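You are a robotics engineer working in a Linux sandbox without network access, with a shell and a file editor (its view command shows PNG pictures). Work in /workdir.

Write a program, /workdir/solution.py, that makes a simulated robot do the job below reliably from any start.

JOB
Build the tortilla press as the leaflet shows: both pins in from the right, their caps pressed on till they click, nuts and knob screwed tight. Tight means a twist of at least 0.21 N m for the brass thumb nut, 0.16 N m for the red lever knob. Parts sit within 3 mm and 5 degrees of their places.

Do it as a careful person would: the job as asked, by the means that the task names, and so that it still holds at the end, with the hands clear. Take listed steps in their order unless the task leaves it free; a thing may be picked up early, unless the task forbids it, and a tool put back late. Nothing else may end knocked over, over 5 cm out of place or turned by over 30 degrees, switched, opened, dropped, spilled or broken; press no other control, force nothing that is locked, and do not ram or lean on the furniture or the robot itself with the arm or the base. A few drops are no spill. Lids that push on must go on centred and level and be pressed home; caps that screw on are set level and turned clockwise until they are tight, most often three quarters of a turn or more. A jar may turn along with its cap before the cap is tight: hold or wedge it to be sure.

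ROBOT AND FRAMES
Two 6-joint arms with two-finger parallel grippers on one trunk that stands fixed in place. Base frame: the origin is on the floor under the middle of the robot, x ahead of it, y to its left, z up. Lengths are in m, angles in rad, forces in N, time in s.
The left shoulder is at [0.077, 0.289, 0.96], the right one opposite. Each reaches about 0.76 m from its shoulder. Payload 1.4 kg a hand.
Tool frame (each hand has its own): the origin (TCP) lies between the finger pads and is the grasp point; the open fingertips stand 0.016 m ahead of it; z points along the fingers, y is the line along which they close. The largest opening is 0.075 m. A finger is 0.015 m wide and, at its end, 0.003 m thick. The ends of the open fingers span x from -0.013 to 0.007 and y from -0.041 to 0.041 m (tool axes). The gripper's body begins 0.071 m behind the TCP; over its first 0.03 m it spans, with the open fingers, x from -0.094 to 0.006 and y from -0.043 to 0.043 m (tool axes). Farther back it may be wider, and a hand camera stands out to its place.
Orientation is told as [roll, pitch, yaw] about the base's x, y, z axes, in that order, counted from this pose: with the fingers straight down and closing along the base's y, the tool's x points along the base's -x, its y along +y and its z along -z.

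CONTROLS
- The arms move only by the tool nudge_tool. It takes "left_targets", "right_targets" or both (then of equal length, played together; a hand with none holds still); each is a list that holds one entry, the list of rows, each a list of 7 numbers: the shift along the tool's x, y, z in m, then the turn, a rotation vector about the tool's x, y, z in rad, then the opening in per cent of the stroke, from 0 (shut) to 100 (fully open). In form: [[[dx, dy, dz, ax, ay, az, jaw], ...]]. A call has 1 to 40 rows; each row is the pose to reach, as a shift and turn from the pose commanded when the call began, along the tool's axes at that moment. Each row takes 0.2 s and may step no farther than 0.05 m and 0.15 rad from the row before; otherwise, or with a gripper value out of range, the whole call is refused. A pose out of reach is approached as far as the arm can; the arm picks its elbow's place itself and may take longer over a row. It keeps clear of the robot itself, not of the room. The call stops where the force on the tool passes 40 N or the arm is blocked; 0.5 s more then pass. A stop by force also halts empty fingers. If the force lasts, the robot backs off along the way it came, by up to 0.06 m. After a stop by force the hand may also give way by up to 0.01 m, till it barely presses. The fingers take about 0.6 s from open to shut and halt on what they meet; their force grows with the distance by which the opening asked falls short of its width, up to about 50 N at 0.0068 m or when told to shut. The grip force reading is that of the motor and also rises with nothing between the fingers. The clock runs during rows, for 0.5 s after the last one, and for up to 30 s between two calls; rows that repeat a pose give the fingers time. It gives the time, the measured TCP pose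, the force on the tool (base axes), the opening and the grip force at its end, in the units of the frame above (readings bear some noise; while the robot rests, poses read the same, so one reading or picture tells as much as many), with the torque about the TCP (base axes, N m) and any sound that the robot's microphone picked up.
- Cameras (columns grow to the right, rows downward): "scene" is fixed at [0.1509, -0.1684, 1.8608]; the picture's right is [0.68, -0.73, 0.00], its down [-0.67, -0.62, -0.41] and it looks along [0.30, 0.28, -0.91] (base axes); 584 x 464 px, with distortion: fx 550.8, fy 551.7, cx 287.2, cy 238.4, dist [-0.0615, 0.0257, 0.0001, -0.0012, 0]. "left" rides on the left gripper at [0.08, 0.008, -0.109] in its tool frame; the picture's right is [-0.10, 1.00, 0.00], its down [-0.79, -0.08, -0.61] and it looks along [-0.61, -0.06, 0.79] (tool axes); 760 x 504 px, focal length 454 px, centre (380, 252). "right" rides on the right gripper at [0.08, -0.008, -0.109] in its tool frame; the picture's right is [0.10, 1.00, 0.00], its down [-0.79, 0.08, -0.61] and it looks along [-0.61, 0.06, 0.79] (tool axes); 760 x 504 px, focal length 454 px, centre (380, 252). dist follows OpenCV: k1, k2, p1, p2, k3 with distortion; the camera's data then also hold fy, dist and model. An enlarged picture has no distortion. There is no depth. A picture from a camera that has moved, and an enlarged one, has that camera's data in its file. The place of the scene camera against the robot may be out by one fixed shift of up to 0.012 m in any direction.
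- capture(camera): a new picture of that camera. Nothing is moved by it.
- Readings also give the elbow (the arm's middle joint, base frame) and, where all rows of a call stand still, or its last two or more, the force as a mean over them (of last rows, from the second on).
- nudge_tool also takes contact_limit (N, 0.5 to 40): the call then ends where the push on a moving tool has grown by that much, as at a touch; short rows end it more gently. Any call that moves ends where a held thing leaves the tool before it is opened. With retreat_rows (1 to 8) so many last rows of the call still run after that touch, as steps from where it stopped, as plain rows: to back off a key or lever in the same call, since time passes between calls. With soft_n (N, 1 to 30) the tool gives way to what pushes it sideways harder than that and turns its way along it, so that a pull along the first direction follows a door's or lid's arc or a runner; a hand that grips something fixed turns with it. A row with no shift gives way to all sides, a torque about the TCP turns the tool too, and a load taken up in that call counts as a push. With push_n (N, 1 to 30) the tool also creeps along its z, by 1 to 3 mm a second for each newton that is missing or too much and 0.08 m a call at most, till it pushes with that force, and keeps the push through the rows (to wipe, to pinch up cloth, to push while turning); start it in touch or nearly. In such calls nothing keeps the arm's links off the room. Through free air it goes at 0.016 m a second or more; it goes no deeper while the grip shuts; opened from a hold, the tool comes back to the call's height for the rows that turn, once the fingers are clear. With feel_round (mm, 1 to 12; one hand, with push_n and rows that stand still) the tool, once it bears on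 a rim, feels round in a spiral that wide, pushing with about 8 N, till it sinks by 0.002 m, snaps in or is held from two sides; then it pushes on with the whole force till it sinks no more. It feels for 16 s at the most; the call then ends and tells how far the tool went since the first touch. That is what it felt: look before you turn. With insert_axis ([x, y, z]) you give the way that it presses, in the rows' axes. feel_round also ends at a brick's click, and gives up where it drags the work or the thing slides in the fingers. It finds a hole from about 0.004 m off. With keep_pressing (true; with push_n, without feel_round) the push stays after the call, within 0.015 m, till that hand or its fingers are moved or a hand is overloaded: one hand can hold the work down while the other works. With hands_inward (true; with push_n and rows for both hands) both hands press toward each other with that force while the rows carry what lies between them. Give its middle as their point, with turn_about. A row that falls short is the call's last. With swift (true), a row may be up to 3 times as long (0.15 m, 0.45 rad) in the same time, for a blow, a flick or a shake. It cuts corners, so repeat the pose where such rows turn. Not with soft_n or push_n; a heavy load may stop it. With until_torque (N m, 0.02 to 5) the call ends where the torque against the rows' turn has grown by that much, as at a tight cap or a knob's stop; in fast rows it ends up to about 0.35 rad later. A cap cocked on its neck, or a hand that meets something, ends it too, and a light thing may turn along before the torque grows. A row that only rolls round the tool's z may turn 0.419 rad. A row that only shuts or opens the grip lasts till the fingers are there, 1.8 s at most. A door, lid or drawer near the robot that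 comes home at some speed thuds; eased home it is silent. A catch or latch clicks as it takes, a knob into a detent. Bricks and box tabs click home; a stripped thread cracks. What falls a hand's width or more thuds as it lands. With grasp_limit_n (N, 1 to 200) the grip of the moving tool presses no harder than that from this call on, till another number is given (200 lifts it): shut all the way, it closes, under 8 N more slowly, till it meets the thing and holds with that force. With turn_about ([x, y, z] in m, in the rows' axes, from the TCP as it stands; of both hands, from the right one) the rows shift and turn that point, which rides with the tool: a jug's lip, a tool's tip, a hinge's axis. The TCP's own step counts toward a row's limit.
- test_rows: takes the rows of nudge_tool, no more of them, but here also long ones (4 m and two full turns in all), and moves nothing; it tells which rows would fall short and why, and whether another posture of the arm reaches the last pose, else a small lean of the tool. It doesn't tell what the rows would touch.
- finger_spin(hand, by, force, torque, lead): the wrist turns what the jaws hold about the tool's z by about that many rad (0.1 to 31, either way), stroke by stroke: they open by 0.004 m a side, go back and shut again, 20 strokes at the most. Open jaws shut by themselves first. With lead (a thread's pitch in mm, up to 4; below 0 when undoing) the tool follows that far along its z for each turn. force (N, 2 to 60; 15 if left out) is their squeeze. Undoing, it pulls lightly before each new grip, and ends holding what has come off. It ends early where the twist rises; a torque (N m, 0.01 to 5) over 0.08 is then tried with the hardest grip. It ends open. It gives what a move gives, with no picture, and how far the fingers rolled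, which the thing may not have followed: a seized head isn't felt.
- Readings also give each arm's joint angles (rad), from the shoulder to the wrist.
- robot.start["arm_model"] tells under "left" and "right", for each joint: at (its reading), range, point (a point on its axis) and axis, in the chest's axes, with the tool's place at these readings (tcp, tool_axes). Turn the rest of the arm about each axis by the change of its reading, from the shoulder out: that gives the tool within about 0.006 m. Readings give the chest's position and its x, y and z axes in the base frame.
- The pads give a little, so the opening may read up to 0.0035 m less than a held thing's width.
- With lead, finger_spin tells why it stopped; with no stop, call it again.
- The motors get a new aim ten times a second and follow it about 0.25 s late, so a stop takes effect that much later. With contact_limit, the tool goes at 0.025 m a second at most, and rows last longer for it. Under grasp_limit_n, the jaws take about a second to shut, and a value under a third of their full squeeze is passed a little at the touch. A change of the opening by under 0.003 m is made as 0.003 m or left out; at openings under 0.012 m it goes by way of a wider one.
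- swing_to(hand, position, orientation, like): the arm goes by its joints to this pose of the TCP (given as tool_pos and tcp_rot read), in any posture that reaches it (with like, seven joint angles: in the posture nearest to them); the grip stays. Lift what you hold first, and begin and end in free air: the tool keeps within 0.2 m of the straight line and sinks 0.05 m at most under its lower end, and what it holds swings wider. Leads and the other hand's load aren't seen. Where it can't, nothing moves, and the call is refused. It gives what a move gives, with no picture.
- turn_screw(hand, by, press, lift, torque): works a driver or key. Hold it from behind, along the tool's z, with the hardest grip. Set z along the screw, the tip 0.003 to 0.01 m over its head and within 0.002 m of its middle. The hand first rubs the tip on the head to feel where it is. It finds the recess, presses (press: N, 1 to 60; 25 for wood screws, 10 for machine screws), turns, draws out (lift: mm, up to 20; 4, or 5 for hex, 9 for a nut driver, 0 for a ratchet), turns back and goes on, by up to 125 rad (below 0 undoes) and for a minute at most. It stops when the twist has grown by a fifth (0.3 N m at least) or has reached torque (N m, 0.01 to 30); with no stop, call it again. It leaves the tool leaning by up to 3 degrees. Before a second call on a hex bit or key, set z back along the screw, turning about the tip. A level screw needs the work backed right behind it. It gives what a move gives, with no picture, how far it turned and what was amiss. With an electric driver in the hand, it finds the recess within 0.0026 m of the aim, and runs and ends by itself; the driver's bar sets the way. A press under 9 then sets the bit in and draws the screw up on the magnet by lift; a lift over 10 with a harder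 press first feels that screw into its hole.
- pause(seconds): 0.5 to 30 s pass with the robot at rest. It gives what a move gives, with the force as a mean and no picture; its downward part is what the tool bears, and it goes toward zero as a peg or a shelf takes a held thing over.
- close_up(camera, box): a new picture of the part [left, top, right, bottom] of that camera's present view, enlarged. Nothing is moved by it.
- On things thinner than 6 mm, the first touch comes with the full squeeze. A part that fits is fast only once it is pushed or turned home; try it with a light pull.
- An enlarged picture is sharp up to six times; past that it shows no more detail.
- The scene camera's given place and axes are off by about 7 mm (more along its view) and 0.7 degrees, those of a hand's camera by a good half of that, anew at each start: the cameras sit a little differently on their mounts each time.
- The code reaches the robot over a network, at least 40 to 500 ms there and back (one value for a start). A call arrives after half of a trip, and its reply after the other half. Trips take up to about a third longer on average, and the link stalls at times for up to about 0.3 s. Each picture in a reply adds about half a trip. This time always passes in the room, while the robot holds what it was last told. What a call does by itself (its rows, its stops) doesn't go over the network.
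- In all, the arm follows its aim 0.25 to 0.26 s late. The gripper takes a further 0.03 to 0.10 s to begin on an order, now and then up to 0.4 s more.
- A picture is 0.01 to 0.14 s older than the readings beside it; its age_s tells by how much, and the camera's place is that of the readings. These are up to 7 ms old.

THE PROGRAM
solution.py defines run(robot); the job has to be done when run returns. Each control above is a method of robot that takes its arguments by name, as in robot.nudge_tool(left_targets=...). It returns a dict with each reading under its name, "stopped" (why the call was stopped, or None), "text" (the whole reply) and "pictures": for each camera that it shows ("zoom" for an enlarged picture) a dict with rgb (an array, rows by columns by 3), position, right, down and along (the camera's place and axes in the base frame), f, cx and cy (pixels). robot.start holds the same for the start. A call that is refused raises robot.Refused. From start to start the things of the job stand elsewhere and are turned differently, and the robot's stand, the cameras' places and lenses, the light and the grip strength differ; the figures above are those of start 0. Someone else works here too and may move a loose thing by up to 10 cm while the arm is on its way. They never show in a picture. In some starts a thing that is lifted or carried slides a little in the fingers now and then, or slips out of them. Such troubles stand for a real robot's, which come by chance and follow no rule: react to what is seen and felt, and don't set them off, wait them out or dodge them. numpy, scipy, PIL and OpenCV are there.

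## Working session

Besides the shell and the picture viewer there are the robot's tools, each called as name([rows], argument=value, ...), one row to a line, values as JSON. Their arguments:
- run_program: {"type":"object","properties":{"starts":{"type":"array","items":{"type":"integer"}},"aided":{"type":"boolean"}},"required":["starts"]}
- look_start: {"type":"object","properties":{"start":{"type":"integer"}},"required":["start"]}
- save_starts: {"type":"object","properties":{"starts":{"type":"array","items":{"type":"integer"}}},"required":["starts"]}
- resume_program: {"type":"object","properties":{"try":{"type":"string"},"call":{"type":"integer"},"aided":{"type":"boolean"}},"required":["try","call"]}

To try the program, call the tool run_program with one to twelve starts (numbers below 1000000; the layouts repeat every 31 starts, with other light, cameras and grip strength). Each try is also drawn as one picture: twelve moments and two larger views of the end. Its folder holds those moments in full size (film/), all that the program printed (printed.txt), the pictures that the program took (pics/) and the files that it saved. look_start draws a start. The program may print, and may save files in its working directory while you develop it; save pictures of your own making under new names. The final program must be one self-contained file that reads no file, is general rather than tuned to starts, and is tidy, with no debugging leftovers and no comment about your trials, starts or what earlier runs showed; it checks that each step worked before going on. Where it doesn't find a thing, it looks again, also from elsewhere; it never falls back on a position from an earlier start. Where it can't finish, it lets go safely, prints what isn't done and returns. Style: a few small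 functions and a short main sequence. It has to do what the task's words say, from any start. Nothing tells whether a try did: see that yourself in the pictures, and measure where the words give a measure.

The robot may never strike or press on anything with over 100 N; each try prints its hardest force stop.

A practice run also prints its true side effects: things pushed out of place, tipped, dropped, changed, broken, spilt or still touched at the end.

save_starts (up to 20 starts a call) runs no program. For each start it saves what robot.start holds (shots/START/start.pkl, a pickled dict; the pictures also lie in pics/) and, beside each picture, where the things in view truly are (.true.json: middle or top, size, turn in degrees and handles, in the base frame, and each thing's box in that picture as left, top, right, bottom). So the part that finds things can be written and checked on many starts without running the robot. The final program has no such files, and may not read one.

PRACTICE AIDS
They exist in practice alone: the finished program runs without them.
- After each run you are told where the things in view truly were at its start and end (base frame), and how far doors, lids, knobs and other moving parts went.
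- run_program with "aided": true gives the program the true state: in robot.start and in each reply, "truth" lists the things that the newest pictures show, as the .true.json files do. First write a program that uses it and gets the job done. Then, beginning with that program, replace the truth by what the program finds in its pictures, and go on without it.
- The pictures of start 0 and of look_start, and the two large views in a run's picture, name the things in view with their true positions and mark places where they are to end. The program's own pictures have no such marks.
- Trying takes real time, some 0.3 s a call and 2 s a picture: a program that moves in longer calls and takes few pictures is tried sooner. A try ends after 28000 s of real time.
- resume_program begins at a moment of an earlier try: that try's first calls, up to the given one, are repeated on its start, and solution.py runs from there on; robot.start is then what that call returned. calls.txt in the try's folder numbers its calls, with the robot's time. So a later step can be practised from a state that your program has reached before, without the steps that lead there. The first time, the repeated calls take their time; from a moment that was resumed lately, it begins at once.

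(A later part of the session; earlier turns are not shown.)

```bash
cd /workdir && ls && wc -l src/*.py && cat src/h_cell.py
```

```text
build.py
chock.py
cmds.py
cp.py
dev.py
e1.py
e2.py
e3.py
e4.py
e5.py
e6.py
e7.py
e8.py
ed.py
endpose.py
exp_a.py
exp_b.py
exp_c.py
exp_d.py
exp_e.py
exp_f.py
exp_fine.py
exp_survey.py
g_.py
guardS.pkl
lib.py
mont.py
old
ov.py
params.json
pics
runs
shots
show.py
show2.py
sim.py
sims.sh
solution.py
src
start0
sum.sh
t1.py
t2.py
t2_.py
t3.py
t3_.py
t_.py
tfind.py
tfind2.py
tguard.py
tguard2.py
tguard3.py
tl.py
tp.sh
tpaint.py
tpaint2.py
tplan.py
tpress.py
tr.sh
ttrack.py
   107 src/a_geom.py
    67 src/b_kin.py
   147 src/c_shape.py
    99 src/d_parts.py
   286 src/e_view.py
   228 src/f_arm.py
   175 src/g_plan.py
   141 src/h_cell.py
   178 src/i_find.py
   237 src/j_hand.py
   344 src/k_join.py
    82 src/l_main.py
  2091 total

# ---------------------------------------------------------------- the work cell: travelling and looking

PATCH = Shape([((-110, -150, -1), (110, 150, 0), 0)], rings=[(2, (0, 0, 0), 70, 1)], grain=100)
PUSH = [5, 5, .3], [.3, .3, 2]
PARTS = [("base", BASE), ("plate", PLATE), ("lever", LEVER), ("block", BLOCK), ("fork", FORK),
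         ("long pin", LONG_PIN), ("short pin", SHORT_PIN), ("knob", KNOB), ("first cap", CAP), ("second cap", CAP),
         ("first nut", NUT), ("second nut", NUT)]


class Cell:
    def __init__(self, robot):
        self.belief = Belief()
        self.arms = left, right = [Arm(robot, side, self.belief) for side in SHOULDER]
        left.partner, right.partner = right, left
        self.parts = {name: Thing(self.belief, name, kind) for name, kind in PARTS}
        self.base, self.finger = self.parts["base"], Thing(self.belief, "finger")
        self.origin = np.array([.42, .12, TABLE])
        self.floor, self.cradles, self.spots, self.passage, self.built = BOARD + .07, [], [], [], [self.base]
        self.seats = {}

    def left_of_press(self):
        return self.arms[int(self.base.pose[1, 1] < 0)]

    def clicks(self):
        return sum(arm.clicks for arm in self.arms)

    def caps(self):
        return sum(part.kind is CAP for part in self.built)

    def things(self, *but):
        return [(part.kind.shape, part.pose) for part in self.parts.values() if part.known and part not in but]

    def obstacles(self, *but):
        """The parts that lie still, the cradles, the robot's trunk and the leaflet's zone behind the press."""
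        held = [arm.held for arm in self.arms]
        return self.things(*but, *held) + self.cradles + [(TRUNK, np.eye(4)), (KEEP_OUT, pose(self.origin))]

    def around(self, arm):
        other = arm.partner
        return self.obstacles() + other.solids() + ([(other.held.kind.shape, other.held.pose)] if other.held else [])


def travel(cell, arm, q, jaw=None):
    """Takes the arm through free air to a posture; closer past things if need be, and anew if it falls short."""
    for care in (1, .5, .3, .2):
        path = route(arm, q, max(jaw or 0, arm.width), cell.around(arm), cell.floor, care)
        if path is not None:
            if arm.adrift:
                arm.anchor()
            arm.trim *= 0
            with suppress(FellShort):
                arm.follow(path, jaw, rest=2)
                return check_load(arm)
    raise Trouble(f"no free way for the {arm.side} arm")


def check_load(arm, share=1.):
    """Allows for a slide of the held part, and notices its loss."""
    part = arm.held
    if part and arm.width < arm.grasp.width - .006:
        arm.held, arm.grasp, arm.carrying = None, None, False
        part.lose()
        raise Trouble(f"the {part.name} slipped out of the fingers")
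    if part:
        part.doubt(share * np.array([1.5, .2, 1.5]), share * np.array([.5, 2.5, .5]), arm.pose @ pose(.008 * Z))


def park(cell, arm):
    home = np.array([.7 * np.sign(SHOULDER[arm.side][1]), -.1, 0, -.3, 0, 0])
    if norm(arm.joints - home) > .2 and not arm.grasp:
        travel(cell, arm, home)


def aim_camera(cell, arm, views, rate, shunned=()):
    """Moves the arm to the best of some views that is free; tells whether there was one."""
    solids, rated = cell.around(arm), []
    for q, camera, merit in views:
        if len(rated) < 70 and (clearance(arm, q, arm.width, [*solids, *shunned], cell.floor, arm.held) > [.025, .06]).all():
            rated.append((merit + rate(View(camera), solids + hand_solids(tool_pose(arm.side, q), arm.width)[1:]), q))
    for _, q in sorted(rated, key=lambda view: -view[0])[:4]:
        if route(arm, q, arm.width, cell.around(arm), cell.floor) is not None:
            travel(cell, arm, q)
            return True
    return False


def blockers(cell, arm, thing):
    return cell.things(thing) + arm.solids()[1:4] + arm.partner.solids()


def track(cell, arm, picture, thing, shape=None):
    """Fits a thing to the arm's newest picture and, if it fits, learns from it. It may have been pushed a little."""
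    picture.camera = arm.camera.pose
    rates = adjoint(inv(thing.pose)) @ (thing.rates() - arm.camera.rates())
    rates[5] *= not (thing.kind and thing.kind.is_round)
    solids, prior = [] if shape else blockers(cell, arm, thing), rates @ cell.belief.cov @ rates.T
    fit = Fit(picture, shape or thing.kind.shape, thing.pose, prior, solids)
    if 0 < fit.merit < .5 and len(fit.edges.at) > 50 and thing.parent not in cell.arms:
        pushed = Fit(picture, thing.kind.shape, thing.pose, prior + part_spread(thing.kind, thing.pose, *PUSH), solids)
        if pushed.merit > max(fit.merit + .13, .5):
            fit = pushed
            (cell.base if thing in cell.built and thing.kind is not LEVER else thing).doubt(*PUSH)
    if fit.good and thing.kind is KNOB and not thing.sure:
        stem = place(fit.pose, KNOB_STEM)
        stem = picture.project(place(inv(picture.camera), stem[unhidden(stem, picture.camera[:3, 3], solids)]))
        fit.good = len(stem) < 8 or picture.paint_score(stem, RED) > .4
    if fit.good:
        cell.belief.update(rates, *fit.evidence())
    picture.camera = arm.camera.pose
    return fit


def look(cell, arm, *parts, focus=None):
    """Takes a picture and tells which parts of the press, and of those given, it shows (or hides) as expected."""
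    picture = arm.picture(focus)
    fits = {part: track(cell, arm, picture, part) for part in dict.fromkeys([*cell.built, *parts])}
    return [part for part, fit in fits.items() if fit.good or fit.hidden and part in parts]


def wide_look(cell, arm):
    """A whole picture, from which the camera's place on the hand and the arm's errors are learnt first."""
    picture = arm.picture()
    for s in BOTH if arm.width > .06 and not arm.held else ():
        cell.finger.attach(arm, arm.pose @ pose(s * arm.width / 2 * Y), spread(.3, .1))
        track(cell, arm, picture, cell.finger, FINGER_EDGES[s])
    if cell.base.known:
        track(cell, arm, picture, cell.base)
    picture.blank(arm.solids()[1:4], 20)
    picture.blank(arm.partner.solids(), 1)
    return picture


def sweep(cell, arm, x, y):
    """A whole picture of the table round a point, if the arm can take one."""
    focus = np.array([x, y, BOARD])
    with suppress(Trouble):
        park(cell, arm.partner)
        if aim_camera(cell, arm, viewpoints(arm, focus, .36, 4), showing(PATCH, pose(focus), focus, .17)):
            return [wide_look(cell, arm)]
    return []
```

```bash
cd /workdir && cat src/k_join.py
```

```text
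# ---------------------------------------------------------------- joining the parts

class Seat:
    """The place of a part on its mate, with the most force that it may take to get it there."""

    def __init__(self, part, mate, local, force, short=0.):
        self.part, self.mate, self.local, self.force = part, mate, local @ pose(short * Z), force
        self.entry = part.kind.entry - short

    def short(self, height):
        return Seat(self.part, self.mate, self.local, self.force, height)

    def pose(self, height=0.):
        return self.mate.pose @ self.local @ pose(height * Z)

    def tool(self, height, aside=(0, 0)):
        return self.pose(height) @ pose([*aside, 0]) @ inv(self.part.local)

    def lead(self):
        """The held part's leading point, in the tool's axes."""
        return place(self.part.local, self.part.kind.lead)

    def offset(self):
        """Where the part's leading point is, counted from where it belongs."""
        return place(inv(self.pose()) @ self.part.pose, self.part.kind.lead) - self.part.kind.lead

    def match(self):
        """Gives the seat that like turn about its axis which the part has."""
        kind, T = self.part.kind, inv(self.pose()) @ self.part.pose
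        roll, step = np.arctan2(T[1, 0], T[0, 0]), 2 * np.pi / len(kind.likes)
        self.local = self.local @ spin(Z, roll if kind.is_round else round(roll / step) * step)

    def doubt(self, view=None, solids=()):
        """How far across the seat the leading point may be off: as it is, or after a picture from a view."""
        things, axes = (self.part, self.mate), frame(place(self.part.pose, self.part.kind.lead), *self.pose()[:3, 1:3].T)
        rates = np.concatenate([adjoint(inv(axes)) @ thing.rates() for thing in things])
        cov = rates @ self.part.belief.cov @ rates.T + np.tile(spread(3, 1), (2, 2))
        for thing, rows in zip(things, np.split(np.eye(12), 2)) if view else ():
            edges, rows = Edges(view, thing.kind.shape, thing.pose, solids), adjoint(inv(thing.pose) @ axes) @ rows
            info, _ = edges.evidence(edges.trust * (norm(place(thing.pose, edges.at) - axes[:3, 3]) < .1), edges.trust)
            cov = cov @ inv(np.eye(12) + rows.T @ info @ rows @ cov)
        apart = np.eye(2, 12) - np.eye(2, 12, 6)
        return np.sqrt(np.linalg.eigvalsh(apart @ cov @ apart.T)[1])

    def holds(self, height, play=.004):
        """Whether the part sits squarely in its seat, at most this far from home."""
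        if not (self.part.known and self.mate.known):
            return False
        self.match()
        T, kind, above = inv(self.pose()) @ self.part.pose, self.part.kind, self.offset()[2]
        aside = place(T, np.maximum(kind.lead, [-1, -1, -above])) - kind.lead
        return -.004 < above < height and norm(aside[:2]) < play and norm(twist(T)[3:]) < (9 if kind.is_round else 4) * DEG

    def entered(self):
        return self.holds(self.entry - .004)

    def push(self, force):
        return wrench(place(self.part.pose, self.part.kind.centre), -force * self.pose()[:3, 2])

    def way(self, height):
        """The part's poses from a height to home; a cap needs room to be pressed beyond."""
        return [self.pose(h) for h in np.linspace(height, -.002 * (self.part.kind is CAP), 3 + int(height / .07))]

    def stations(self, cell, arms, height, grasps=None, *ignored):
        """The stations for taking the part home from a height, as if some other parts were not there."""
        solids = cell.obstacles(self.part, *ignored)
        return [Station(arm, self.part.kind, self.way(height), solids, BOARD + .003, grasps, self.force) for arm in arms]


def watch(cell, arm, seat):
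    """Looks with the free hand's camera at the held part and its mate, from where that tells the most."""
    watcher, part = arm.partner, seat.part
    focus = place(part.pose, part.kind.lead)
    sweeps = [solid for h in (0, seat.entry / 2) for solid in arm_solids(arm.side, joints_for(arm.side, seat.tool(h)), .075)]
    if watcher.grasp or not aim_camera(cell, watcher, viewpoints(watcher, focus, .3),
                                       lambda view, solids: -8 * np.log(seat.doubt(view, solids)), sweeps):
        return []
    return look(cell, watcher, part, focus=focus)


def approach(cell, arm, seat, gap, aside=(0, 0)):
    T = seat.tool(seat.entry + gap, aside)
    if clearance(arm, joints_for(arm.side, T), arm.width, cell.obstacles()).min() < -.004:
        raise Trouble(f"the {seat.part.name} sits badly in the fingers")
    arm.settle(T, MM, seat.lead())


def align(cell, arm, seat, views):
    """Lines the held part up with its seat, as seen from its own hand and from so many other sides or more."""
    seen = see_load(cell, arm)
    for count in range(views + 2):
        if count >= views and seat.doubt() < .0007:
            break
        seen += watch(cell, arm, seat)
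        if seat.part in seen and set(seen) & set(cell.built):
            approach(cell, arm, seat, .007)
    if seat.part not in seen or not (set(seen) & set(cell.built) or arm.partner.braced):
        raise Trouble(f"the {seat.part.name} and the press do not show as expected")


def shove(arm, seat, height, force, aside=(0, 0)):
    """Pushes the held part toward a height over its seat. A hand that braces the mate pushes back."""
    goal, brace = seat.tool(height, aside), arm.partner
    if brace.braced:
        brace.follow([brace.target], push=-seat.push(force))
    arm.follow([joints_for(arm.side, goal)], push=seat.push(force))


def ease_off(arm, seat, force):
    """Takes the push off both hands by turns, so that it never bears on the press."""
    for force in np.arange(force - 4, -4, -4).clip(0):
        for hand, way in ((arm, 1), (arm.partner, -1)):
            hand.follow([hand.joints], push=seat.push(way * force))


def drive(arm, seat, aside=(0, 0)):
    """Pushes the held part toward home in short steps, harder where it sticks; tells whether it got there."""
    force, free, braced = 0, arm.torque, arm.partner.braced
    while (height := seat.offset()[2]) > .0008:
        entering = height > seat.entry - .004
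        if height > seat.entry - .03 and not force:
            arm.steer(seat.tool(height, aside), seat.lead(), .8)
        step = min(height + .001, .003 if entering else .006)
        shove(arm, seat, height - step, force, aside)
        check_load(arm, .1)
        if entering and norm(arm.torque - free) > .3:
            break
        if height - seat.offset()[2] > .3 * step:
            force = max(force - 1, 0)
        elif force < (7 if braced else 2 if entering else seat.force):
            force += 1 + force // 3
        else:
            break
    if braced:
        ease_off(arm, seat, force + 1)
    return seat.offset()[2] < .0025


def peck(cell, arm, seat):
    """Tries to get the held part into its seat, a little to the side where it does not go in at once."""
    for count, aside in enumerate(np.r_[np.zeros((2, 2)), place(spin(Z, np.arange(8) * 2.4), .0015 * X)[:, :2]]):
        align(cell, arm, seat, 1 if count else 2)
        approach(cell, arm, seat, .004, aside)
        drive(arm, seat, aside)
        cell.base.doubt([.7, .7, 0], [0, 0, .3])
        check_load(arm, .5)
        see_load(cell, arm)
        if seat.offset()[2] < .002 or seat.offset()[2] < seat.entry - .004 and drive(arm, seat, aside):
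            return
        arm.move(seat.tool(seat.entry + .007), .008)
        check_load(arm, .5)
    raise Trouble(f"the {seat.part.name} does not go into its place")


def bring(cell, seat, arms):
    """Clears the way to a seat and brings the part before it; gives the arm that holds it."""
    def plan(*ignored):
        return plan_fetch(cell, seat.part, seat.stations(cell, arms, seat.entry + .02, None, *ignored), *ignored)

    goal = fetch(cell, seat.part, lambda: make_room(cell, seat.part, seat.way(seat.entry + .02), plan))
    seat.local = seat.local @ carry(cell, goal)
    return goal.arm


def place_part(cell, seat, arms=None):
    arm = bring(cell, seat, arms or cell.arms)
    peck(cell, arm, seat)
    let_go(cell, arm, seat.mate)


def plan_regrasp(cell, seat, arms, *ignored):
    """How to grip a part that sticks in its seat, so that the hand can get it home; a pin by its head."""
    seat.match()
    grasps = HEAD_GRASPS if seat.part.kind is LONG_PIN else None
    stations = seat.stations(cell, arms, max(seat.offset()[2], 0), grasps, *ignored)
    for station in stations if seat.part.kind.torque else ():
        station.favour_long_strokes()
    return best_station(stations)


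def room_to_regrasp(cell, seat, arms):
    return make_room(cell, seat.part, [seat.part.pose], partial(plan_regrasp, cell, seat, arms))


def regrasp(cell, seat, arms):
    """Grips a part in its seat, after making room if both hands are free; gives the arm that does."""
    legs = not any(arm.grasp for arm in cell.arms) and room_to_regrasp(cell, seat, arms) or plan_regrasp(cell, seat, arms)
    if not legs:
        raise Trouble(f"the {seat.part.name} is out of reach")
    ((station,), g), = legs
    take_hold(cell, station.arm, seat.part, station.grasps[g], seat.part.kind.likes[station.best_like(g)])
    return station.arm


def fit_pin(cell, seat):
    """The long pin is carried by its shaft, where it balances, and gripped anew for the second half of its way."""
    arm = cell.left_of_press().partner
    if not seat.entered():
        place_part(cell, seat.short(.085 * (seat.part.kind is LONG_PIN)), [arm])
    if seat.offset()[2] > .002:
        regrasp(cell, seat, [arm])
        take_over(arm, seat.part)
        see_load(cell, arm)
        drive(arm, seat)
        let_go(cell, arm, seat.mate)


def snap(cell, arm, seat):
    """Presses the cap on ever harder till it clicks; if it does not, takes it off the pin and starts again."""
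    for _ in range(3):
        if not seat.entered():
            peck(cell, arm, seat.short(.005))
        force = 0
        while force < seat.force + 6 and cell.clicks() == cell.caps():
            force += 3
            shove(arm, seat, seat.offset()[2] - MM, force)
        ease_off(arm, seat, force)
        if cell.clicks() > cell.caps():
            return
        arm.move(seat.tool(seat.entry + .007), .008)
        check_load(arm)
    raise Trouble(f"the {seat.part.name} does not click")


def press_cap(cell, seat, pin):
    """One hand brings the cap while the other holds the pin by its head and, in the end, pushes that home."""
    arm = cell.left_of_press()
    if arm.tries:
        pin.part.doubt([0, 0, 3 * arm.tries], 0, pin.part.pose)
        inspect(cell, pin.part, pin.part.pose[:3, 3])
        fit_pin(cell, pin)
    pin = Seat(pin.part, pin.mate, pin.local, seat.force)
    if seat.entered():
        take_over(regrasp(cell, seat, [arm]), seat.part)
    else:
        room_to_regrasp(cell, pin, [arm.partner])
        align(cell, bring(cell, seat, [arm]), seat, 2)
    brace = regrasp(cell, pin, [arm.partner])
    brace.braced = pin.part
    snap(cell, arm, seat)
    let_go(cell, arm, seat.mate)
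    for force in (2, 4):
        brace.follow([brace.joints], push=pin.push(force))
    let_go(cell, brace)
    pin.part.local = pin.local


def fit_cap(cell, seat):
    """The click tells that the cap is fast."""
    if cell.clicks() == cell.caps():
        press_cap(cell, seat, cell.seats[seat.mate])
    seat.part.attach(seat.mate, seat.pose(), spread(.3, .5))
    seat.mate.doubt([0, 0, 2], 0, seat.mate.pose)


def free_turn(cell, arm, seat, way):
    """How far the hand can turn round a part in its seat, from where it first gripped it."""
    angles = way * np.arange(72) * .05
    q = joints_for(arm.side, seat.part.pose @ spin(Z, angles) @ arm.grasp.tool)
    gaps = clearance(arm, q, arm.grasp.width + .008, cell.obstacles(seat.part) + arm.partner.solids()).min(1)
    free = (room(q - arm.errors[0]) > .13) & (gaps > min(gaps[0], 0) - .0015)
    return angles[np.argmin(np.r_[free[1:], False])]


def circling(arm, part, first, last, step, sunk=0.):
    """The joint angles that take the hand round a part from one angle to another."""
    poses = spin(Z, np.linspace(first, last, 20))
    poses[:, 2, 3] = np.linspace(0, -sunk, 20)
    return eased(joints_for(arm.side, part.pose @ poses @ arm.grasp.tool), step)[0]


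def go_back(cell, arm, part, angle, goal):
    """Opens the fingers a little and turns them round the part."""
    look(cell, arm, part)
    arm.follow(circling(arm, part, angle, goal, .04), arm.grasp.width + .008)


def stroke(arm, seat, angle, turn):
    """Turns the part clockwise with a light push, and gives the twist that this takes in the end."""
    part, height = seat.part, max(seat.offset()[2], 0)
    sunk = min(turn * PITCH / (2 * np.pi), height)
    arm.follow(circling(arm, part, angle, angle - turn, .025, sunk)[1:], push=seat.push(2), rest=3)
    astray = norm(arm.force) > 15 or arm.miss(tool_pose(arm.side, arm.target)) > .012
    if astray or abs(arm.width - arm.grasp.width + .001) > .004:
        raise Trouble(f"the fingers have lost the {part.name}")
    part.attach(seat.mate, seat.pose(height - sunk), spread([.3, .3, 1.2], .3))
    seat.mate.doubt([.3, .3, 0], [0, 0, .3])
    return (arm.torque + np.cross((arm.pose - part.pose)[:3, 3], arm.force)) @ seat.pose()[:3, 2]


def tighten(cell, arm, seat, angle, twists, pace):
    """Turns stroke by stroke, in short ones once the twist rises, till that is well above what the part needs."""
    part, need = seat.part, seat.part.kind.torque
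    for count in range(400):
        rise = twists - np.clip(np.median(twists[:12]), .06, .1)
        if count and rise[-1] > need + .11 or count > 9 and rise[-10:].mean() > need + .03:
            return angle
        first, last = (free_turn(cell, arm, seat, way) for way in (1, -1))
        if first - last < .1:
            raise Trouble(f"there is no room to turn the {part.name}")
        if angle < last + min(.25, (first - last) / 2) or not count and len(twists) > 1:
            go_back(cell, arm, part, angle, first)
            arm.grip(0)
            angle = first
        slack = max(seat.offset()[2] - .0025, 0) * 2 * np.pi / PITCH
        step = .04 if rise[-2:].max() > need else .06 if rise[-2:].max() > .07 else pace
        turn = max(min(slack + step, angle - last), .03)
        twists.append(stroke(arm, seat, angle, turn))
        angle -= turn
    raise Trouble(f"the {part.name} does not get tight")


def centre_lever(cell, seat):
    """Swings the lever by its knob to the middle of its play."""
    knob, lever = seat.part, seat.mate
    for _ in range(6):
        lever.doubt(0, [0, 0, 1.5], lever.pose)
        inspect(cell, knob)
        aside = (inv(cell.base.pose) @ knob.pose)[1, 3]
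        if abs(aside) < .002:
            return
        arm = regrasp(cell, seat, cell.arms)
        swing = spin(Z, -aside / seat.local[0, 3], lever.pose[:3, 3])
        goal = swing @ arm.pose
        for gain in (0, .8, .6):
            arm.steer(goal, .01 * Z, gain)
            arm.move(goal)
        lever.local = inv(lever.parent.pose) @ swing @ lever.pose
        let_go(cell, arm)
    raise Trouble("the lever stays off the middle")


def screw_on(cell, seat):
    """Sets a part on its thread and tightens it, then tries its tightness with a new grip."""
    if not seat.entered():
        place_part(cell, seat.short(THREAD))
        seat.part.doubt([0, 0, 2], 0)
    arm, angle, twists = regrasp(cell, seat, cell.arms), 0, [0]
    for pace in (.25, .1):
        angle = tighten(cell, arm, seat, angle, twists, pace)
    go_back(cell, arm, seat.part, angle, 0)
    let_go(cell, arm)
    if seat.part.kind is KNOB:
        centre_lever(cell, seat)
```

```bash
cd /workdir && cat src/g_plan.py
```

```text
# ---------------------------------------------------------------- planning

KEEP_OUT = Shape(hulls=[[(x, y, z) for y in (-250, 250) for x, z in ((155, 0), (250, 290), (400, 290), (400, 0))]])
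TRUNK = Shape([((-300, -450, 0), (170, 450, 865), 0), ((-300, -60, 0), (10, 60, 1500), 0)],
              [(2, (60, 300 * s, 850), 250, 85, 0) for s in BOTH], grain=200)
SWEEP = np.array([.5, .5, .35, .25, .2, .15])
BACK = pose(-.045 * Z)


def nearby(solids, points):
    low, high = points.min(0) - .05, points.max(0) + .05
    boxes = [place(T, shape.corners) for shape, T in solids]
    return [solid for solid, box in zip(solids, boxes) if (box.min(0) < high).all() and (box.max(0) > low).all()]


def gap_between(solids, others):
    cloud = np.concatenate([place(T, shape.skin) for shape, T in solids])
    return min((shape.distance(place(inv(T), cloud)).min() for shape, T in nearby(others, cloud)), default=.05)


def clearance(arm, q, width, solids, floor=BOARD, load=None):
    """For each posture, how far the arm with its load stays from the solids and from the floor, beyond its errors."""
    chain = links(arm.side, np.atleast_2d(q))
    cloud = np.concatenate([place(T, shape.skin) for shape, T in hand_solids(np.eye(4), width)])
    margins = np.clip(.08 * norm(cloud * [1, 0, 1] - [0, 0, .01]), .0015, .015)
    if load:
        cloud = np.r_[cloud, place(load.local, load.kind.shape.skin[::1 + len(load.kind.shape.skin) // 300])]
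    points = np.concatenate([place(chain[5] @ TOOL, cloud)] + [place(chain[j], LIMBS[j].skin) for j in (2, 3)], axis=1)
    gaps, heights = np.full(points.shape[:2], .06), points[..., 2] - floor
    for shape, T in nearby(solids, points.reshape(-1, 3)):
        box = place(T, shape.corners)
        near = ((points > box.min(0) - .05) & (points < box.max(0) + .05)).all(-1)
        gaps[near] = np.minimum(gaps[near], shape.distance(place(inv(T), points[near])))
    margins = np.r_[margins, np.zeros(len(cloud) - len(margins)), np.full(points.shape[1] - len(cloud), .01)]
    return (np.array([gaps, heights]) - margins).min(2).T


def detours(arm, q):
    """Postures by way of which the arm might leave this one."""
    T = tool_pose(arm.side, q)
    inward = unit((SHOULDER[arm.side] - T[:3, 3]) * [1, 1, 0])
    shifts = [up * Z + back * inward for up, back in product((.04, .1, .18), (0, .08, .18))] + [-.06 * T[:3, 2]]
    ways = np.r_[joints_for(arm.side, np.array([pose(shift) @ T for shift in shifts])), [[q[0], 0, -.2, -.4, 0, q[5]]],
                 q + RANDOM.normal([0, -.25, -.1, -.1, 0, 0], .2, (25, 6))]
    return ways[room(ways - arm.errors[0]) > .12]


def eased(corners, step):
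    """Joint angles at most about a step apart along the corners, gentle at both ends, and how far each has come."""
    lengths = np.r_[0, np.cumsum(norm(np.diff(corners, axis=0) * SWEEP))]
    far = (1 - np.cos(np.linspace(0, np.pi, int(lengths[-1] / step * 1.5) + 4))) / 2 * lengths[-1]
    return np.array([np.interp(far, lengths, column) for column in np.transpose(corners)]).T, far


def route(arm, goal, width, solids, floor, care=1.):
    """A short path of joint angles that keeps clear of everything, or None. Near its ends it may keep less clear.
    With full care, a load stays over the table."""
    def gaps(q):
        return clearance(arm, q, width, solids, floor, arm.held)

    def need(end, far):
        return np.minimum(gaps(end) - .002 + care * np.outer(far, [.1, .35]), care * np.array([.018, .07]))

    @cache
    def free(a, b):
        path, far = eased([a, b], .03)
        least = np.minimum(need(a, far), need(b, far[-1] - far))
        return all((gaps(path[k::3]) > least[k::3]).all() for k in (1, 2, 0))

    def ways_from(end):
        ways = detours(arm, end)
        if arm.held and care == 1:
            ways = ways[tool_pose(arm.side, ways)[:, 0, 3] > min(arm.pose[0, 3], tool_pose(arm.side, goal)[0, 3]) - .02]
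        return map(tuple, [end, *ways[(gaps(ways) > need(end, norm((ways - end) * SWEEP))).all(1)]])

    tracks = product([tuple(arm.joints)], ways_from(arm.joints), ways_from(goal), [tuple(goal)])
    for corners in sorted(tracks, key=lambda corners: norm(np.diff(corners, axis=0) * SWEEP).sum()):
        if free(*corners[:2]) and free(*corners[2:]) and free(*corners[1:3]):
            return eased(corners, .045)[0][1:]


class Station:
    """What it costs an arm to have a part along some poses, for each grasp and each like turn of the part.
    After failed tries, chance has a say and tighter grasps are allowed."""

    def __init__(self, arm, kind, poses, solids, floor, grasps=None, force=0., slack=0., extra=0.):
        self.arm, self.poses, self.solids, self.floor, self.grasps = arm, poses, solids, floor, grasps or kind.grasps
        slack += .0005 * max(arm.tries - 2, 0)
        self.force, self.slack, self.extra = force, slack, extra
        hands = np.array([grasp.tool for grasp in self.grasps])[:, None, None]
        tools = np.array(poses) @ kind.likes[:, None] @ hands
        tools = np.concatenate([tools, tools[:, :, -1:] @ BACK], axis=2)
        self.q = joints_for(arm.side, tools)
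        free = room(self.q - arm.errors[0]).min(-1)
        lowest = place(tools[:, :, -2], np.r_[PALM.corners[:8], LENS.corners[:8]])[..., 2].min(-1)
        self.cost = np.where((free > .12 - 8 * slack) & (lowest > floor + .008 - slack), 1, np.inf) * (
            .15 / np.maximum(free - .08, .01) + .5 * (1 + tools[:, :, -2, 2, 2]) + .05 * abs(self.q[:, :, -2, 5]))
        self.cost += 1.5 * (place(tools[:, :, -2], TIP * Z)[..., 2] < BOARD + .003)
        if force:
            push = wrench(poses[-1][:3, 3], force * poses[-1][:3, 2])
            give = joint_twists(arm.side, self.q[:, :, -2]) @ push / STIFFNESS
            self.cost += np.where(room(self.q[:, :, -2] - arm.errors[0] - give) > .1, 6 * norm(give), np.inf)
        self.cost += .7 * min(arm.tries, 2) * RANDOM.random((len(self.grasps), 1))
        self.checked = np.zeros(self.cost.shape, bool)

    def favour_long_strokes(self):
        for g, like in np.argwhere(self.cost < np.inf):
            self.clear(g, like)
        steps = np.cumprod([np.roll(self.cost, k, axis=1) < np.inf for k in range(ROUND)], axis=0).sum(0)
        self.cost = self.cost / 4 + 25 / np.clip(steps - .7, .3, 8)

    def clear(self, g, like):
        if not self.checked[g, like]:
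            q, grasp = self.q[g, like], self.grasps[g]
            self.checked[g, like] = True
            gap = np.r_[clearance(self.arm, np.r_[q, [(q[-1] + q[-2]) / 2]], grasp.opening, self.solids, self.floor),
                        clearance(self.arm, q[-2], grasp.width, self.solids, self.floor)]
            T = tool_pose(self.arm.side, q[-2])
            blind = not unhidden(T[None, :3, 3], place(T, MOUNT[self.arm.side][:3, 3]), self.solids)[0]
            self.cost[g, like] += np.inf if gap.min() < -self.slack else 2 * blind + np.exp(-gap[:, 0].min() / .002)
        return self.cost[g, like] < np.inf

    def best_like(self, g):
        return next((like for like in np.argsort(self.cost[g]) if self.cost[g, like] < np.inf and self.clear(g, like)), None)


def cheapest_grasp(*stations):
    """The cost and number of the grasp that looks best at all the stations."""
    costs = sum(station.cost.min(1) + station.extra for station in stations) + [grasp.cost for grasp in stations[0].grasps]
    return costs.min(), costs.argmin()


def best_plan(plans):
    """A plan is an extra cost and some legs, a leg the stations that one grasp has to serve. Gives the price of the
    cheapest plan that is free of collisions, and its legs, each with the number of its grasp."""
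    def price(plan):
        return plan[0] + sum(cheapest_grasp(*leg)[0] for leg in plan[1])

    prices = np.array([price(plan) for plan in plans] + [np.inf])
    while prices.min() < np.inf:
        k = prices.argmin()
        legs = [(leg, cheapest_grasp(*leg)[1]) for leg in plans[k][1]]
        if (price(plans[k]) <= prices[k] and all(station.best_like(g) is not None for leg, g in legs for station in leg)
                and price(plans[k]) <= prices[k]):
            return prices[k], legs
        prices[k] = price(plans[k])
    return np.inf, []


def best_station(stations):
    return best_plan([(0, [[station]]) for station in stations])[1]


def viewpoints(arm, focus, distance, steep=0., across=0 * Z):
    """Postures that look at a point from about that far, with their cameras and merits, the promising ones mostly first."""
    count = 6000
    toward = unit(RANDOM.normal(size=(count, 3)))
    toward[:, 2] = -abs(toward[:, 2])
    far = distance * RANDOM.uniform(.75, 1.7, count)
    cameras = frame(focus - toward * far[:, None], RANDOM.normal(size=(count, 3)), toward) @ pose(turn=-.22 * X)
    q = joints_for(arm.side, cameras @ inv(arm.camera.local))
    merit = steep * -toward[:, 2] - 3 * (toward @ across) ** 2
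    merit -= abs(far / distance - 1) + .5 * norm((q - arm.joints) * SWEEP)
    keep = np.flatnonzero((room(q - arm.errors[0]) > .2) & (toward[:, 2] < -.25))
    keep = keep[np.argsort(RANDOM.normal(-merit[keep], .5))]
    return zip(q[keep], cameras[keep], merit[keep])


def showing(shape, T, focus, reach):
    """Rates a view by how much of a shape it shows near a point."""
    def rate(view, solids):
        near = [norm(place(T, at) - focus) < reach for at in (Edges(view, shape, T, solids).at, shape.at)]
        return 5 * np.sqrt(near[0].sum() / (near[1].sum() + 1))
    return rate
```

```bash
cd /workdir && cat src/j_hand.py src/l_main.py
```

```text
# ---------------------------------------------------------------- picking up and putting down

def underside(kind, T):
    return place(T, kind.shape.corners)[:, 2].min()


def table_station(cell, arm, part, T, *ignored):
    """The station for picking a part up from a pose, or putting it down there."""
    chocks = .0035 * (part.kind is CAP and part.cradled and T is part.pose)
    floor = underside(part.kind, T) + max(chocks, .001)
    return Station(arm, part.kind, [pose(.03 * Z) @ T, T], cell.obstacles(part, *ignored), floor)


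def spot_under(part):
    """The point of the table under a part, and how far round it the table is known to be level."""
    return np.r_[place(part.pose, part.kind.centre)[:2], underside(part.kind, part.pose)], part.kind.shape.radius


def on_table(part):
    return bool(not part.cradled and underside(part.kind, part.pose) < BOARD + .01)


def resting_places(cell, part, *ignored):
    """Free poses in which the part can be put down for a while, each with an extra cost."""
    kind, plate, solids = part.kind, cell.parts["plate"], cell.obstacles(part, *ignored)
    points = [point for point, size in cell.spots + [spot_under(part)] * on_table(part) if size > .6 * kind.shape.radius]
    if kind.shape.radius > .09 and not kind.is_round:
        points = [point + [x, y, 0] for point in points for x, y in product((0, -.04), (0, -.035, .035))]
    if plate in cell.built and kind is not LEVER:
        points += [place(plate.pose, [x, y, .022]) for x, y in product((-.045, -.012, .04), (-.052, .052))]
        points += [place(plate.pose, [x, 0, .0398]) for x in (-.056, -.04) if kind not in (LONG_PIN, SHORT_PIN)]
    if cell.parts["fork"] not in cell.built and kind.shape.radius < .04:
        points += [place(cell.base.pose, [-.108, y, .0303]) for y in (-.03, 0, .03)]
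    for point, rest in product(points, part.rests):
        upright = abs(rest[2, 2]) > .9
        rest = pose(point - place(rest, kind.centre) * [1, 1, 0]) @ rest
        for k in range(1 if upright and kind.is_round else 12):
            T = spin(Z, k * np.pi / 6 + np.arctan2(*cell.base.pose[1::-1, 0]), point) @ rest
            cloud = place(T, kind.shape.skin) + MM * Z
            need = np.minimum(.7 * (cloud[:, 2] - point[2]), .007)
            if all((shape.distance(place(inv(P), cloud)) > need).all() for shape, P in nearby(solids, cloud)):
                yield 0 if upright else 2, T


def plan_fetch(cell, part, goals, *ignored):
    """The legs of the cheapest way to a goal, by up to two resting places, as if some parts were not there."""
    def both_arms(T):
        return [table_station(cell, arm, part, T, *ignored) for arm in cell.arms]

    def legs(starts, ends):
        return [[start, end] for start in starts for end in ends if start.arm is end.arm]

    starts = both_arms(part.pose)
    plans = [(0, [leg]) for leg in legs(starts, goals)]
    if best_plan(plans)[0] > 7 and len(goals) <= 2:
        rests = [(cost + 1, both_arms(T)) for cost, T in resting_places(cell, part, *ignored)]
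        plans += [(cost, pair) for cost, rest in rests for pair in product(legs(starts, rest), legs(rest, goals))]
        if not best_plan(plans)[1]:
            outs = [(cost, rest, leg) for cost, rest in rests for leg in legs(starts, rest) if best_plan([(0, [leg])])[1]]
            ins = [(cost, rest, leg) for cost, rest in rests for leg in legs(rest, goals) if best_plan([(0, [leg])])[1]]
            plans = [(a + b, [first, middle, last]) for (a, out, first), (b, back, last) in product(outs[:40], ins[:40])
                     for middle in legs(out, back)]
    return best_plan(plans)[1]


def take_hold(cell, arm, part, grasp, like):
    """Closes the fingers on a part, steering by the hand's camera."""
    hold = like @ grasp.tool
    park(cell, arm.partner)
    travel(cell, arm, joints_for(arm.side, part.pose @ hold @ BACK), grasp.opening)
    arm.grasp = grasp
    for back in (.018, 0):
        if part not in look(cell, arm, part):
            raise Trouble(f"the {part.name} is not where it was")
        if back:
            arm.settle(part.pose @ hold @ pose(-back * Z), 1.5 * MM)
    for raised in range(part.cradled and part.kind is CAP, 4):
        arm.settle(pose(raised * .0015 * Z) @ part.pose @ hold, 1.2 * MM)
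        off = twist(inv(arm.pose) @ part.pose @ hold) * [1, 0, 1, 0, 1, 0]
        arm.grasp = Grasp(hold @ inv(pose(off[:3], off[3:])), grasp.width)
        arm.grip(0)
        excess = arm.width - grasp.width + .001
        if abs(excess) < .0025:
            return
        arm.grip(grasp.opening)
        if excess < 0:
            break
    if excess < .003 - grasp.width and not part.parent:
        part.lose(mistaken=True)
    raise Trouble(f"the fingers missed the {part.name}")


def take_over(arm, part):
    """From now on the part goes with the hand that has closed on it."""
    part.attach(arm, arm.pose @ inv(arm.grasp.tool))
    part.doubt([1, .3, 1], [1, 2, 1], arm.pose @ pose(.008 * Z))
    arm.held = part


def pick_up(cell, part, station, g):
    arm, kind = station.arm, part.kind
    take_hold(cell, arm, part, station.grasps[g], kind.likes[station.best_like(g)])
    if part.cradled:
        cell.cradles.append((CRADLES[kind], part.pose))
    elif on_table(part) and abs(part.pose[2, 2]) > .995:
        cell.spots.append(spot_under(part))
    take_over(arm, part)
    part.cradled, arm.carrying = False, True
    start = arm.pose
    arm.move(pose(.012 * Z) @ start, .006)
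    if arm.pose[2, 3] < start[2, 3] + .004:
        let_go(cell, arm)
        raise Trouble(f"the {part.name} is stuck")
    arm.move(pose(.035 * Z) @ start, .01)
    check_load(arm)


def see_load(cell, arm):
    """Looks at how the held part sits in the fingers."""
    for _ in range(3):
        seen = look(cell, arm, arm.held)
        if arm.held in seen:
            break
        check_load(arm)
        arm.held.doubt([3, .3, 3], [1, 6, 1], arm.pose @ pose(.008 * Z))
    return seen


def as_held(station):
    """The same station for the grasp that the hand now has, which may be less roomy than the one planned."""
    arm, part = station.arm, station.arm.held
    return Station(arm, part.kind, station.poses, station.solids, station.floor,
                   [Grasp(inv(part.local), arm.grasp.width, play=.008)], station.force, .004, station.extra)


def carry(cell, station):
    """Takes the held part to the first pose of a station, and gives the like turn of the part that suits it."""
    arm, part = station.arm, station.arm.held
    see_load(cell, arm)
    station = as_held(station)
    like = station.best_like(0)
    if like is None:
        raise Trouble(f"the {part.name} sits badly in the fingers")
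    travel(cell, arm, station.q[0, like, 0])
    return part.kind.likes[like]


def let_go(cell, arm, mate=None):
    """Takes all load off the fingers, opens them and draws back."""
    part, arm.carrying = arm.held, False
    with suppress(Trouble):
        arm.follow([arm.joints])
    if part:
        part.attach(mate, part.pose, part_spread(part.kind, part.pose, 1, 1.5))
    opening, arm.held, arm.braced, arm.grasp = arm.grasp.opening, None, None, None
    arm.grip(opening)
    with suppress(FellShort):
        arm.move(arm.pose @ BACK, .012)


def put_down(cell, station):
    arm, part = station.arm, station.arm.held
    T = station.poses[-1] @ carry(cell, station)
    see_load(cell, arm)
    arm.settle(pose(.008 * Z) @ T @ inv(part.local), 1.5 * MM)
    for depth in np.arange(9) * .003:
        arm.move(pose(-depth * Z) @ T @ inv(part.local), .004)
        if underside(part.kind, part.pose) - underside(part.kind, T) + depth > .0018:
            let_go(cell, arm)
            return part.doubt(2, 3)
    arm.move(pose(.05 * Z) @ arm.pose)
    raise Trouble(f"the {part.name} finds nothing to rest on")


def places_aside(cell, arms, part, passage=()):
    """The stations for putting a part down clear of a passage."""
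    stations = []
    for cost, T in resting_places(cell, part):
        gap = gap_between(passage, [(part.kind.shape, T)]) if passage else 1
        for arm in arms if gap > .008 else ():
            stations.append(table_station(cell, arm, part, T))
            stations[-1].extra = cost + 5 * norm(T[:2, 3] - cell.origin[:2]) + 200 * max(.02 - gap, 0)
    return stations


def set_aside(cell, arm):
    """Puts the held part down wherever the grip that the hand has allows it."""
    legs = best_station([as_held(station) for station in places_aside(cell, [arm], arm.held)])
    if not legs:
        raise Trouble(f"there is no place to put the {arm.held.name} down")
    park(cell, arm.partner)
    put_down(cell, legs[0][0][0])


def swept(part, legs):
    """The solids of a part and of the hand round it, all along the stations of a plan."""
    for station, g in ((station, g) for leg, g in legs for station in leg):
        yield from ((part.kind.shape, T) for T in station.poses)
        yield from (solid for q in station.q[g, station.best_like(g)] for solid in arm_solids(station.arm.side, q, .04)[:4])


def plan_aside(cell, part):
    return plan_fetch(cell, part, places_aside(cell, cell.arms, part, cell.passage))


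def make_room(cell, part, poses, plan):
    """Puts aside the loose parts that stand in the way of a part or a plan for it. If there were none, gives the plan."""
    loose = {other: [(other.kind.shape, other.pose)] for other in cell.parts.values()
             if other.known and not other.parent and other not in (cell.base, part)}
    blocking = [other for other in loose if gap_between([(part.kind.shape, T) for T in poses], loose[other]) < .005]
    perched = [other for other in loose if other in blocking or underside(other.kind, other.pose) > BOARD + .015]
    for ignored in dict.fromkeys(map(tuple, (blocking, perched, loose))):
        if legs := plan(*ignored):
            break
    else:
        raise Trouble(f"no grasp brings the {part.name} to its place")
    cell.passage += swept(part, legs)
    blocking = [other for other in ignored if gap_between(list(swept(part, legs)), loose[other]) < .02]
    for other in blocking:
        put_down(cell, fetch(cell, other, partial(plan_aside, cell, other)))
    return None if blocking else legs


def fetch(cell, part, plan):
    """Takes a part up for the last leg of a plan, which is made anew after each leg; gives the station where that ends."""
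    for _ in range(5):
        locate(cell, part)
        if legs := plan():
            (start, end), g = legs[0]
            pick_up(cell, part, start, g)
            if len(legs) == 1:
                return end
            put_down(cell, end)
        elif legs is not None:
            break
    raise Trouble(f"the {part.name} could not be brought to another place")
# ---------------------------------------------------------------- the job

def across(x, y, z):
    """The seat of a pin whose head is at this point on the right."""
    return frame(np.array([x, y, z]) * MM, X, -Y)


def cap_seat(pin):
    return pose((CAP.entry - pin.entry) * Z, np.pi * X)


STEPS = [("plate", "base", pose([0, 0, .0303]), 4, place_part),
         ("long pin", "base", across(95, -85, 42.1), 4, fit_pin),
         ("first cap", "long pin", cap_seat(LONG_PIN), 27, fit_cap),
         ("block", "plate", pose([.0261, 0, .0398]), 20, place_part),
         ("fork", "base", pose([-.11, 0, .0303]), 10, place_part),
         ("first nut", "base", pose([-.11, .068, .0423]), 3, screw_on),
         ("second nut", "base", pose([-.11, -.068, .0423]), 3, screw_on),
         ("lever", "fork", pose([0, 0, .0742]), 4, place_part),
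         ("short pin", "fork", across(0, -30, 75.5), 4, fit_pin),
         ("second cap", "short pin", cap_seat(SHORT_PIN), 27, fit_cap),
         ("knob", "lever", pose([.2287, 0, .0121]), 3, screw_on)]


def verify(cell, seat):
    """Looks whether a part has stayed in its place, and from then on counts it as part of the press."""
    part = seat.part
    for built in cell.built[1:]:
        built.doubt(.4, .15)
    if not inspect(cell, part, seat.pose()[:3, 3] if part.kind.is_round else None):
        raise Trouble(f"the {part.name} does not show in its place")
    if not seat.holds(.0025, .004 if part.kind.is_round else .002):
        raise Trouble(f"the {part.name} is not home")
    info = inv(spread(.7, min(.3, .4 * MM / part.kind.entry / DEG)))
    cell.belief.update(np.eye(len(cell.belief.cov))[part.slot], info, info @ twist(inv(part.local) @ seat.local))
    cell.built.append(part)
    cell.seats[part] = seat


def free_hands(cell, seat):
    for arm in sorted(cell.arms, key=lambda arm: bool(arm.held)):
        with suppress(Trouble):
            check_load(arm)
        if arm.held and not (arm.held is seat.part and seat.entered()):
            set_aside(cell, arm)
        elif arm.grasp:
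            let_go(cell, arm, seat.mate)


def do_step(cell, seat, join):
    """Joins a part to the press; after any trouble, frees the hands, finds the press again and starts over."""
    for attempt in range(9):
        cell.passage = []
        for arm in cell.arms:
            arm.tries = attempt
        try:
            if attempt:
                free_hands(cell, seat)
                cell.base.doubt(*PUSH)
                locate(cell, cell.base)
                locate(cell, seat.part)
            join(cell, seat)
            return verify(cell, seat)
        except Exception as trouble:
            print(f"{seat.part.name}: {trouble}")
    with suppress(Trouble):
        free_hands(cell, seat)
    raise Trouble(f"the {seat.part.name} could not be fitted")


def run(robot):
    cell = Cell(robot)
    try:
        survey(cell)
        for name, mate, local, force, join in STEPS:
            if cell.parts[name] not in cell.built:
                do_step(cell, Seat(cell.parts[name], cell.parts[mate], local, force), join)
    except Exception as trouble:
        print(f"Stopped: {trouble}. Not done:", ", ".join(name for name, *_ in STEPS if cell.parts[name] not in cell.built))
    for arm in cell.arms:
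        with suppress(Trouble):
            park(cell, arm)
```

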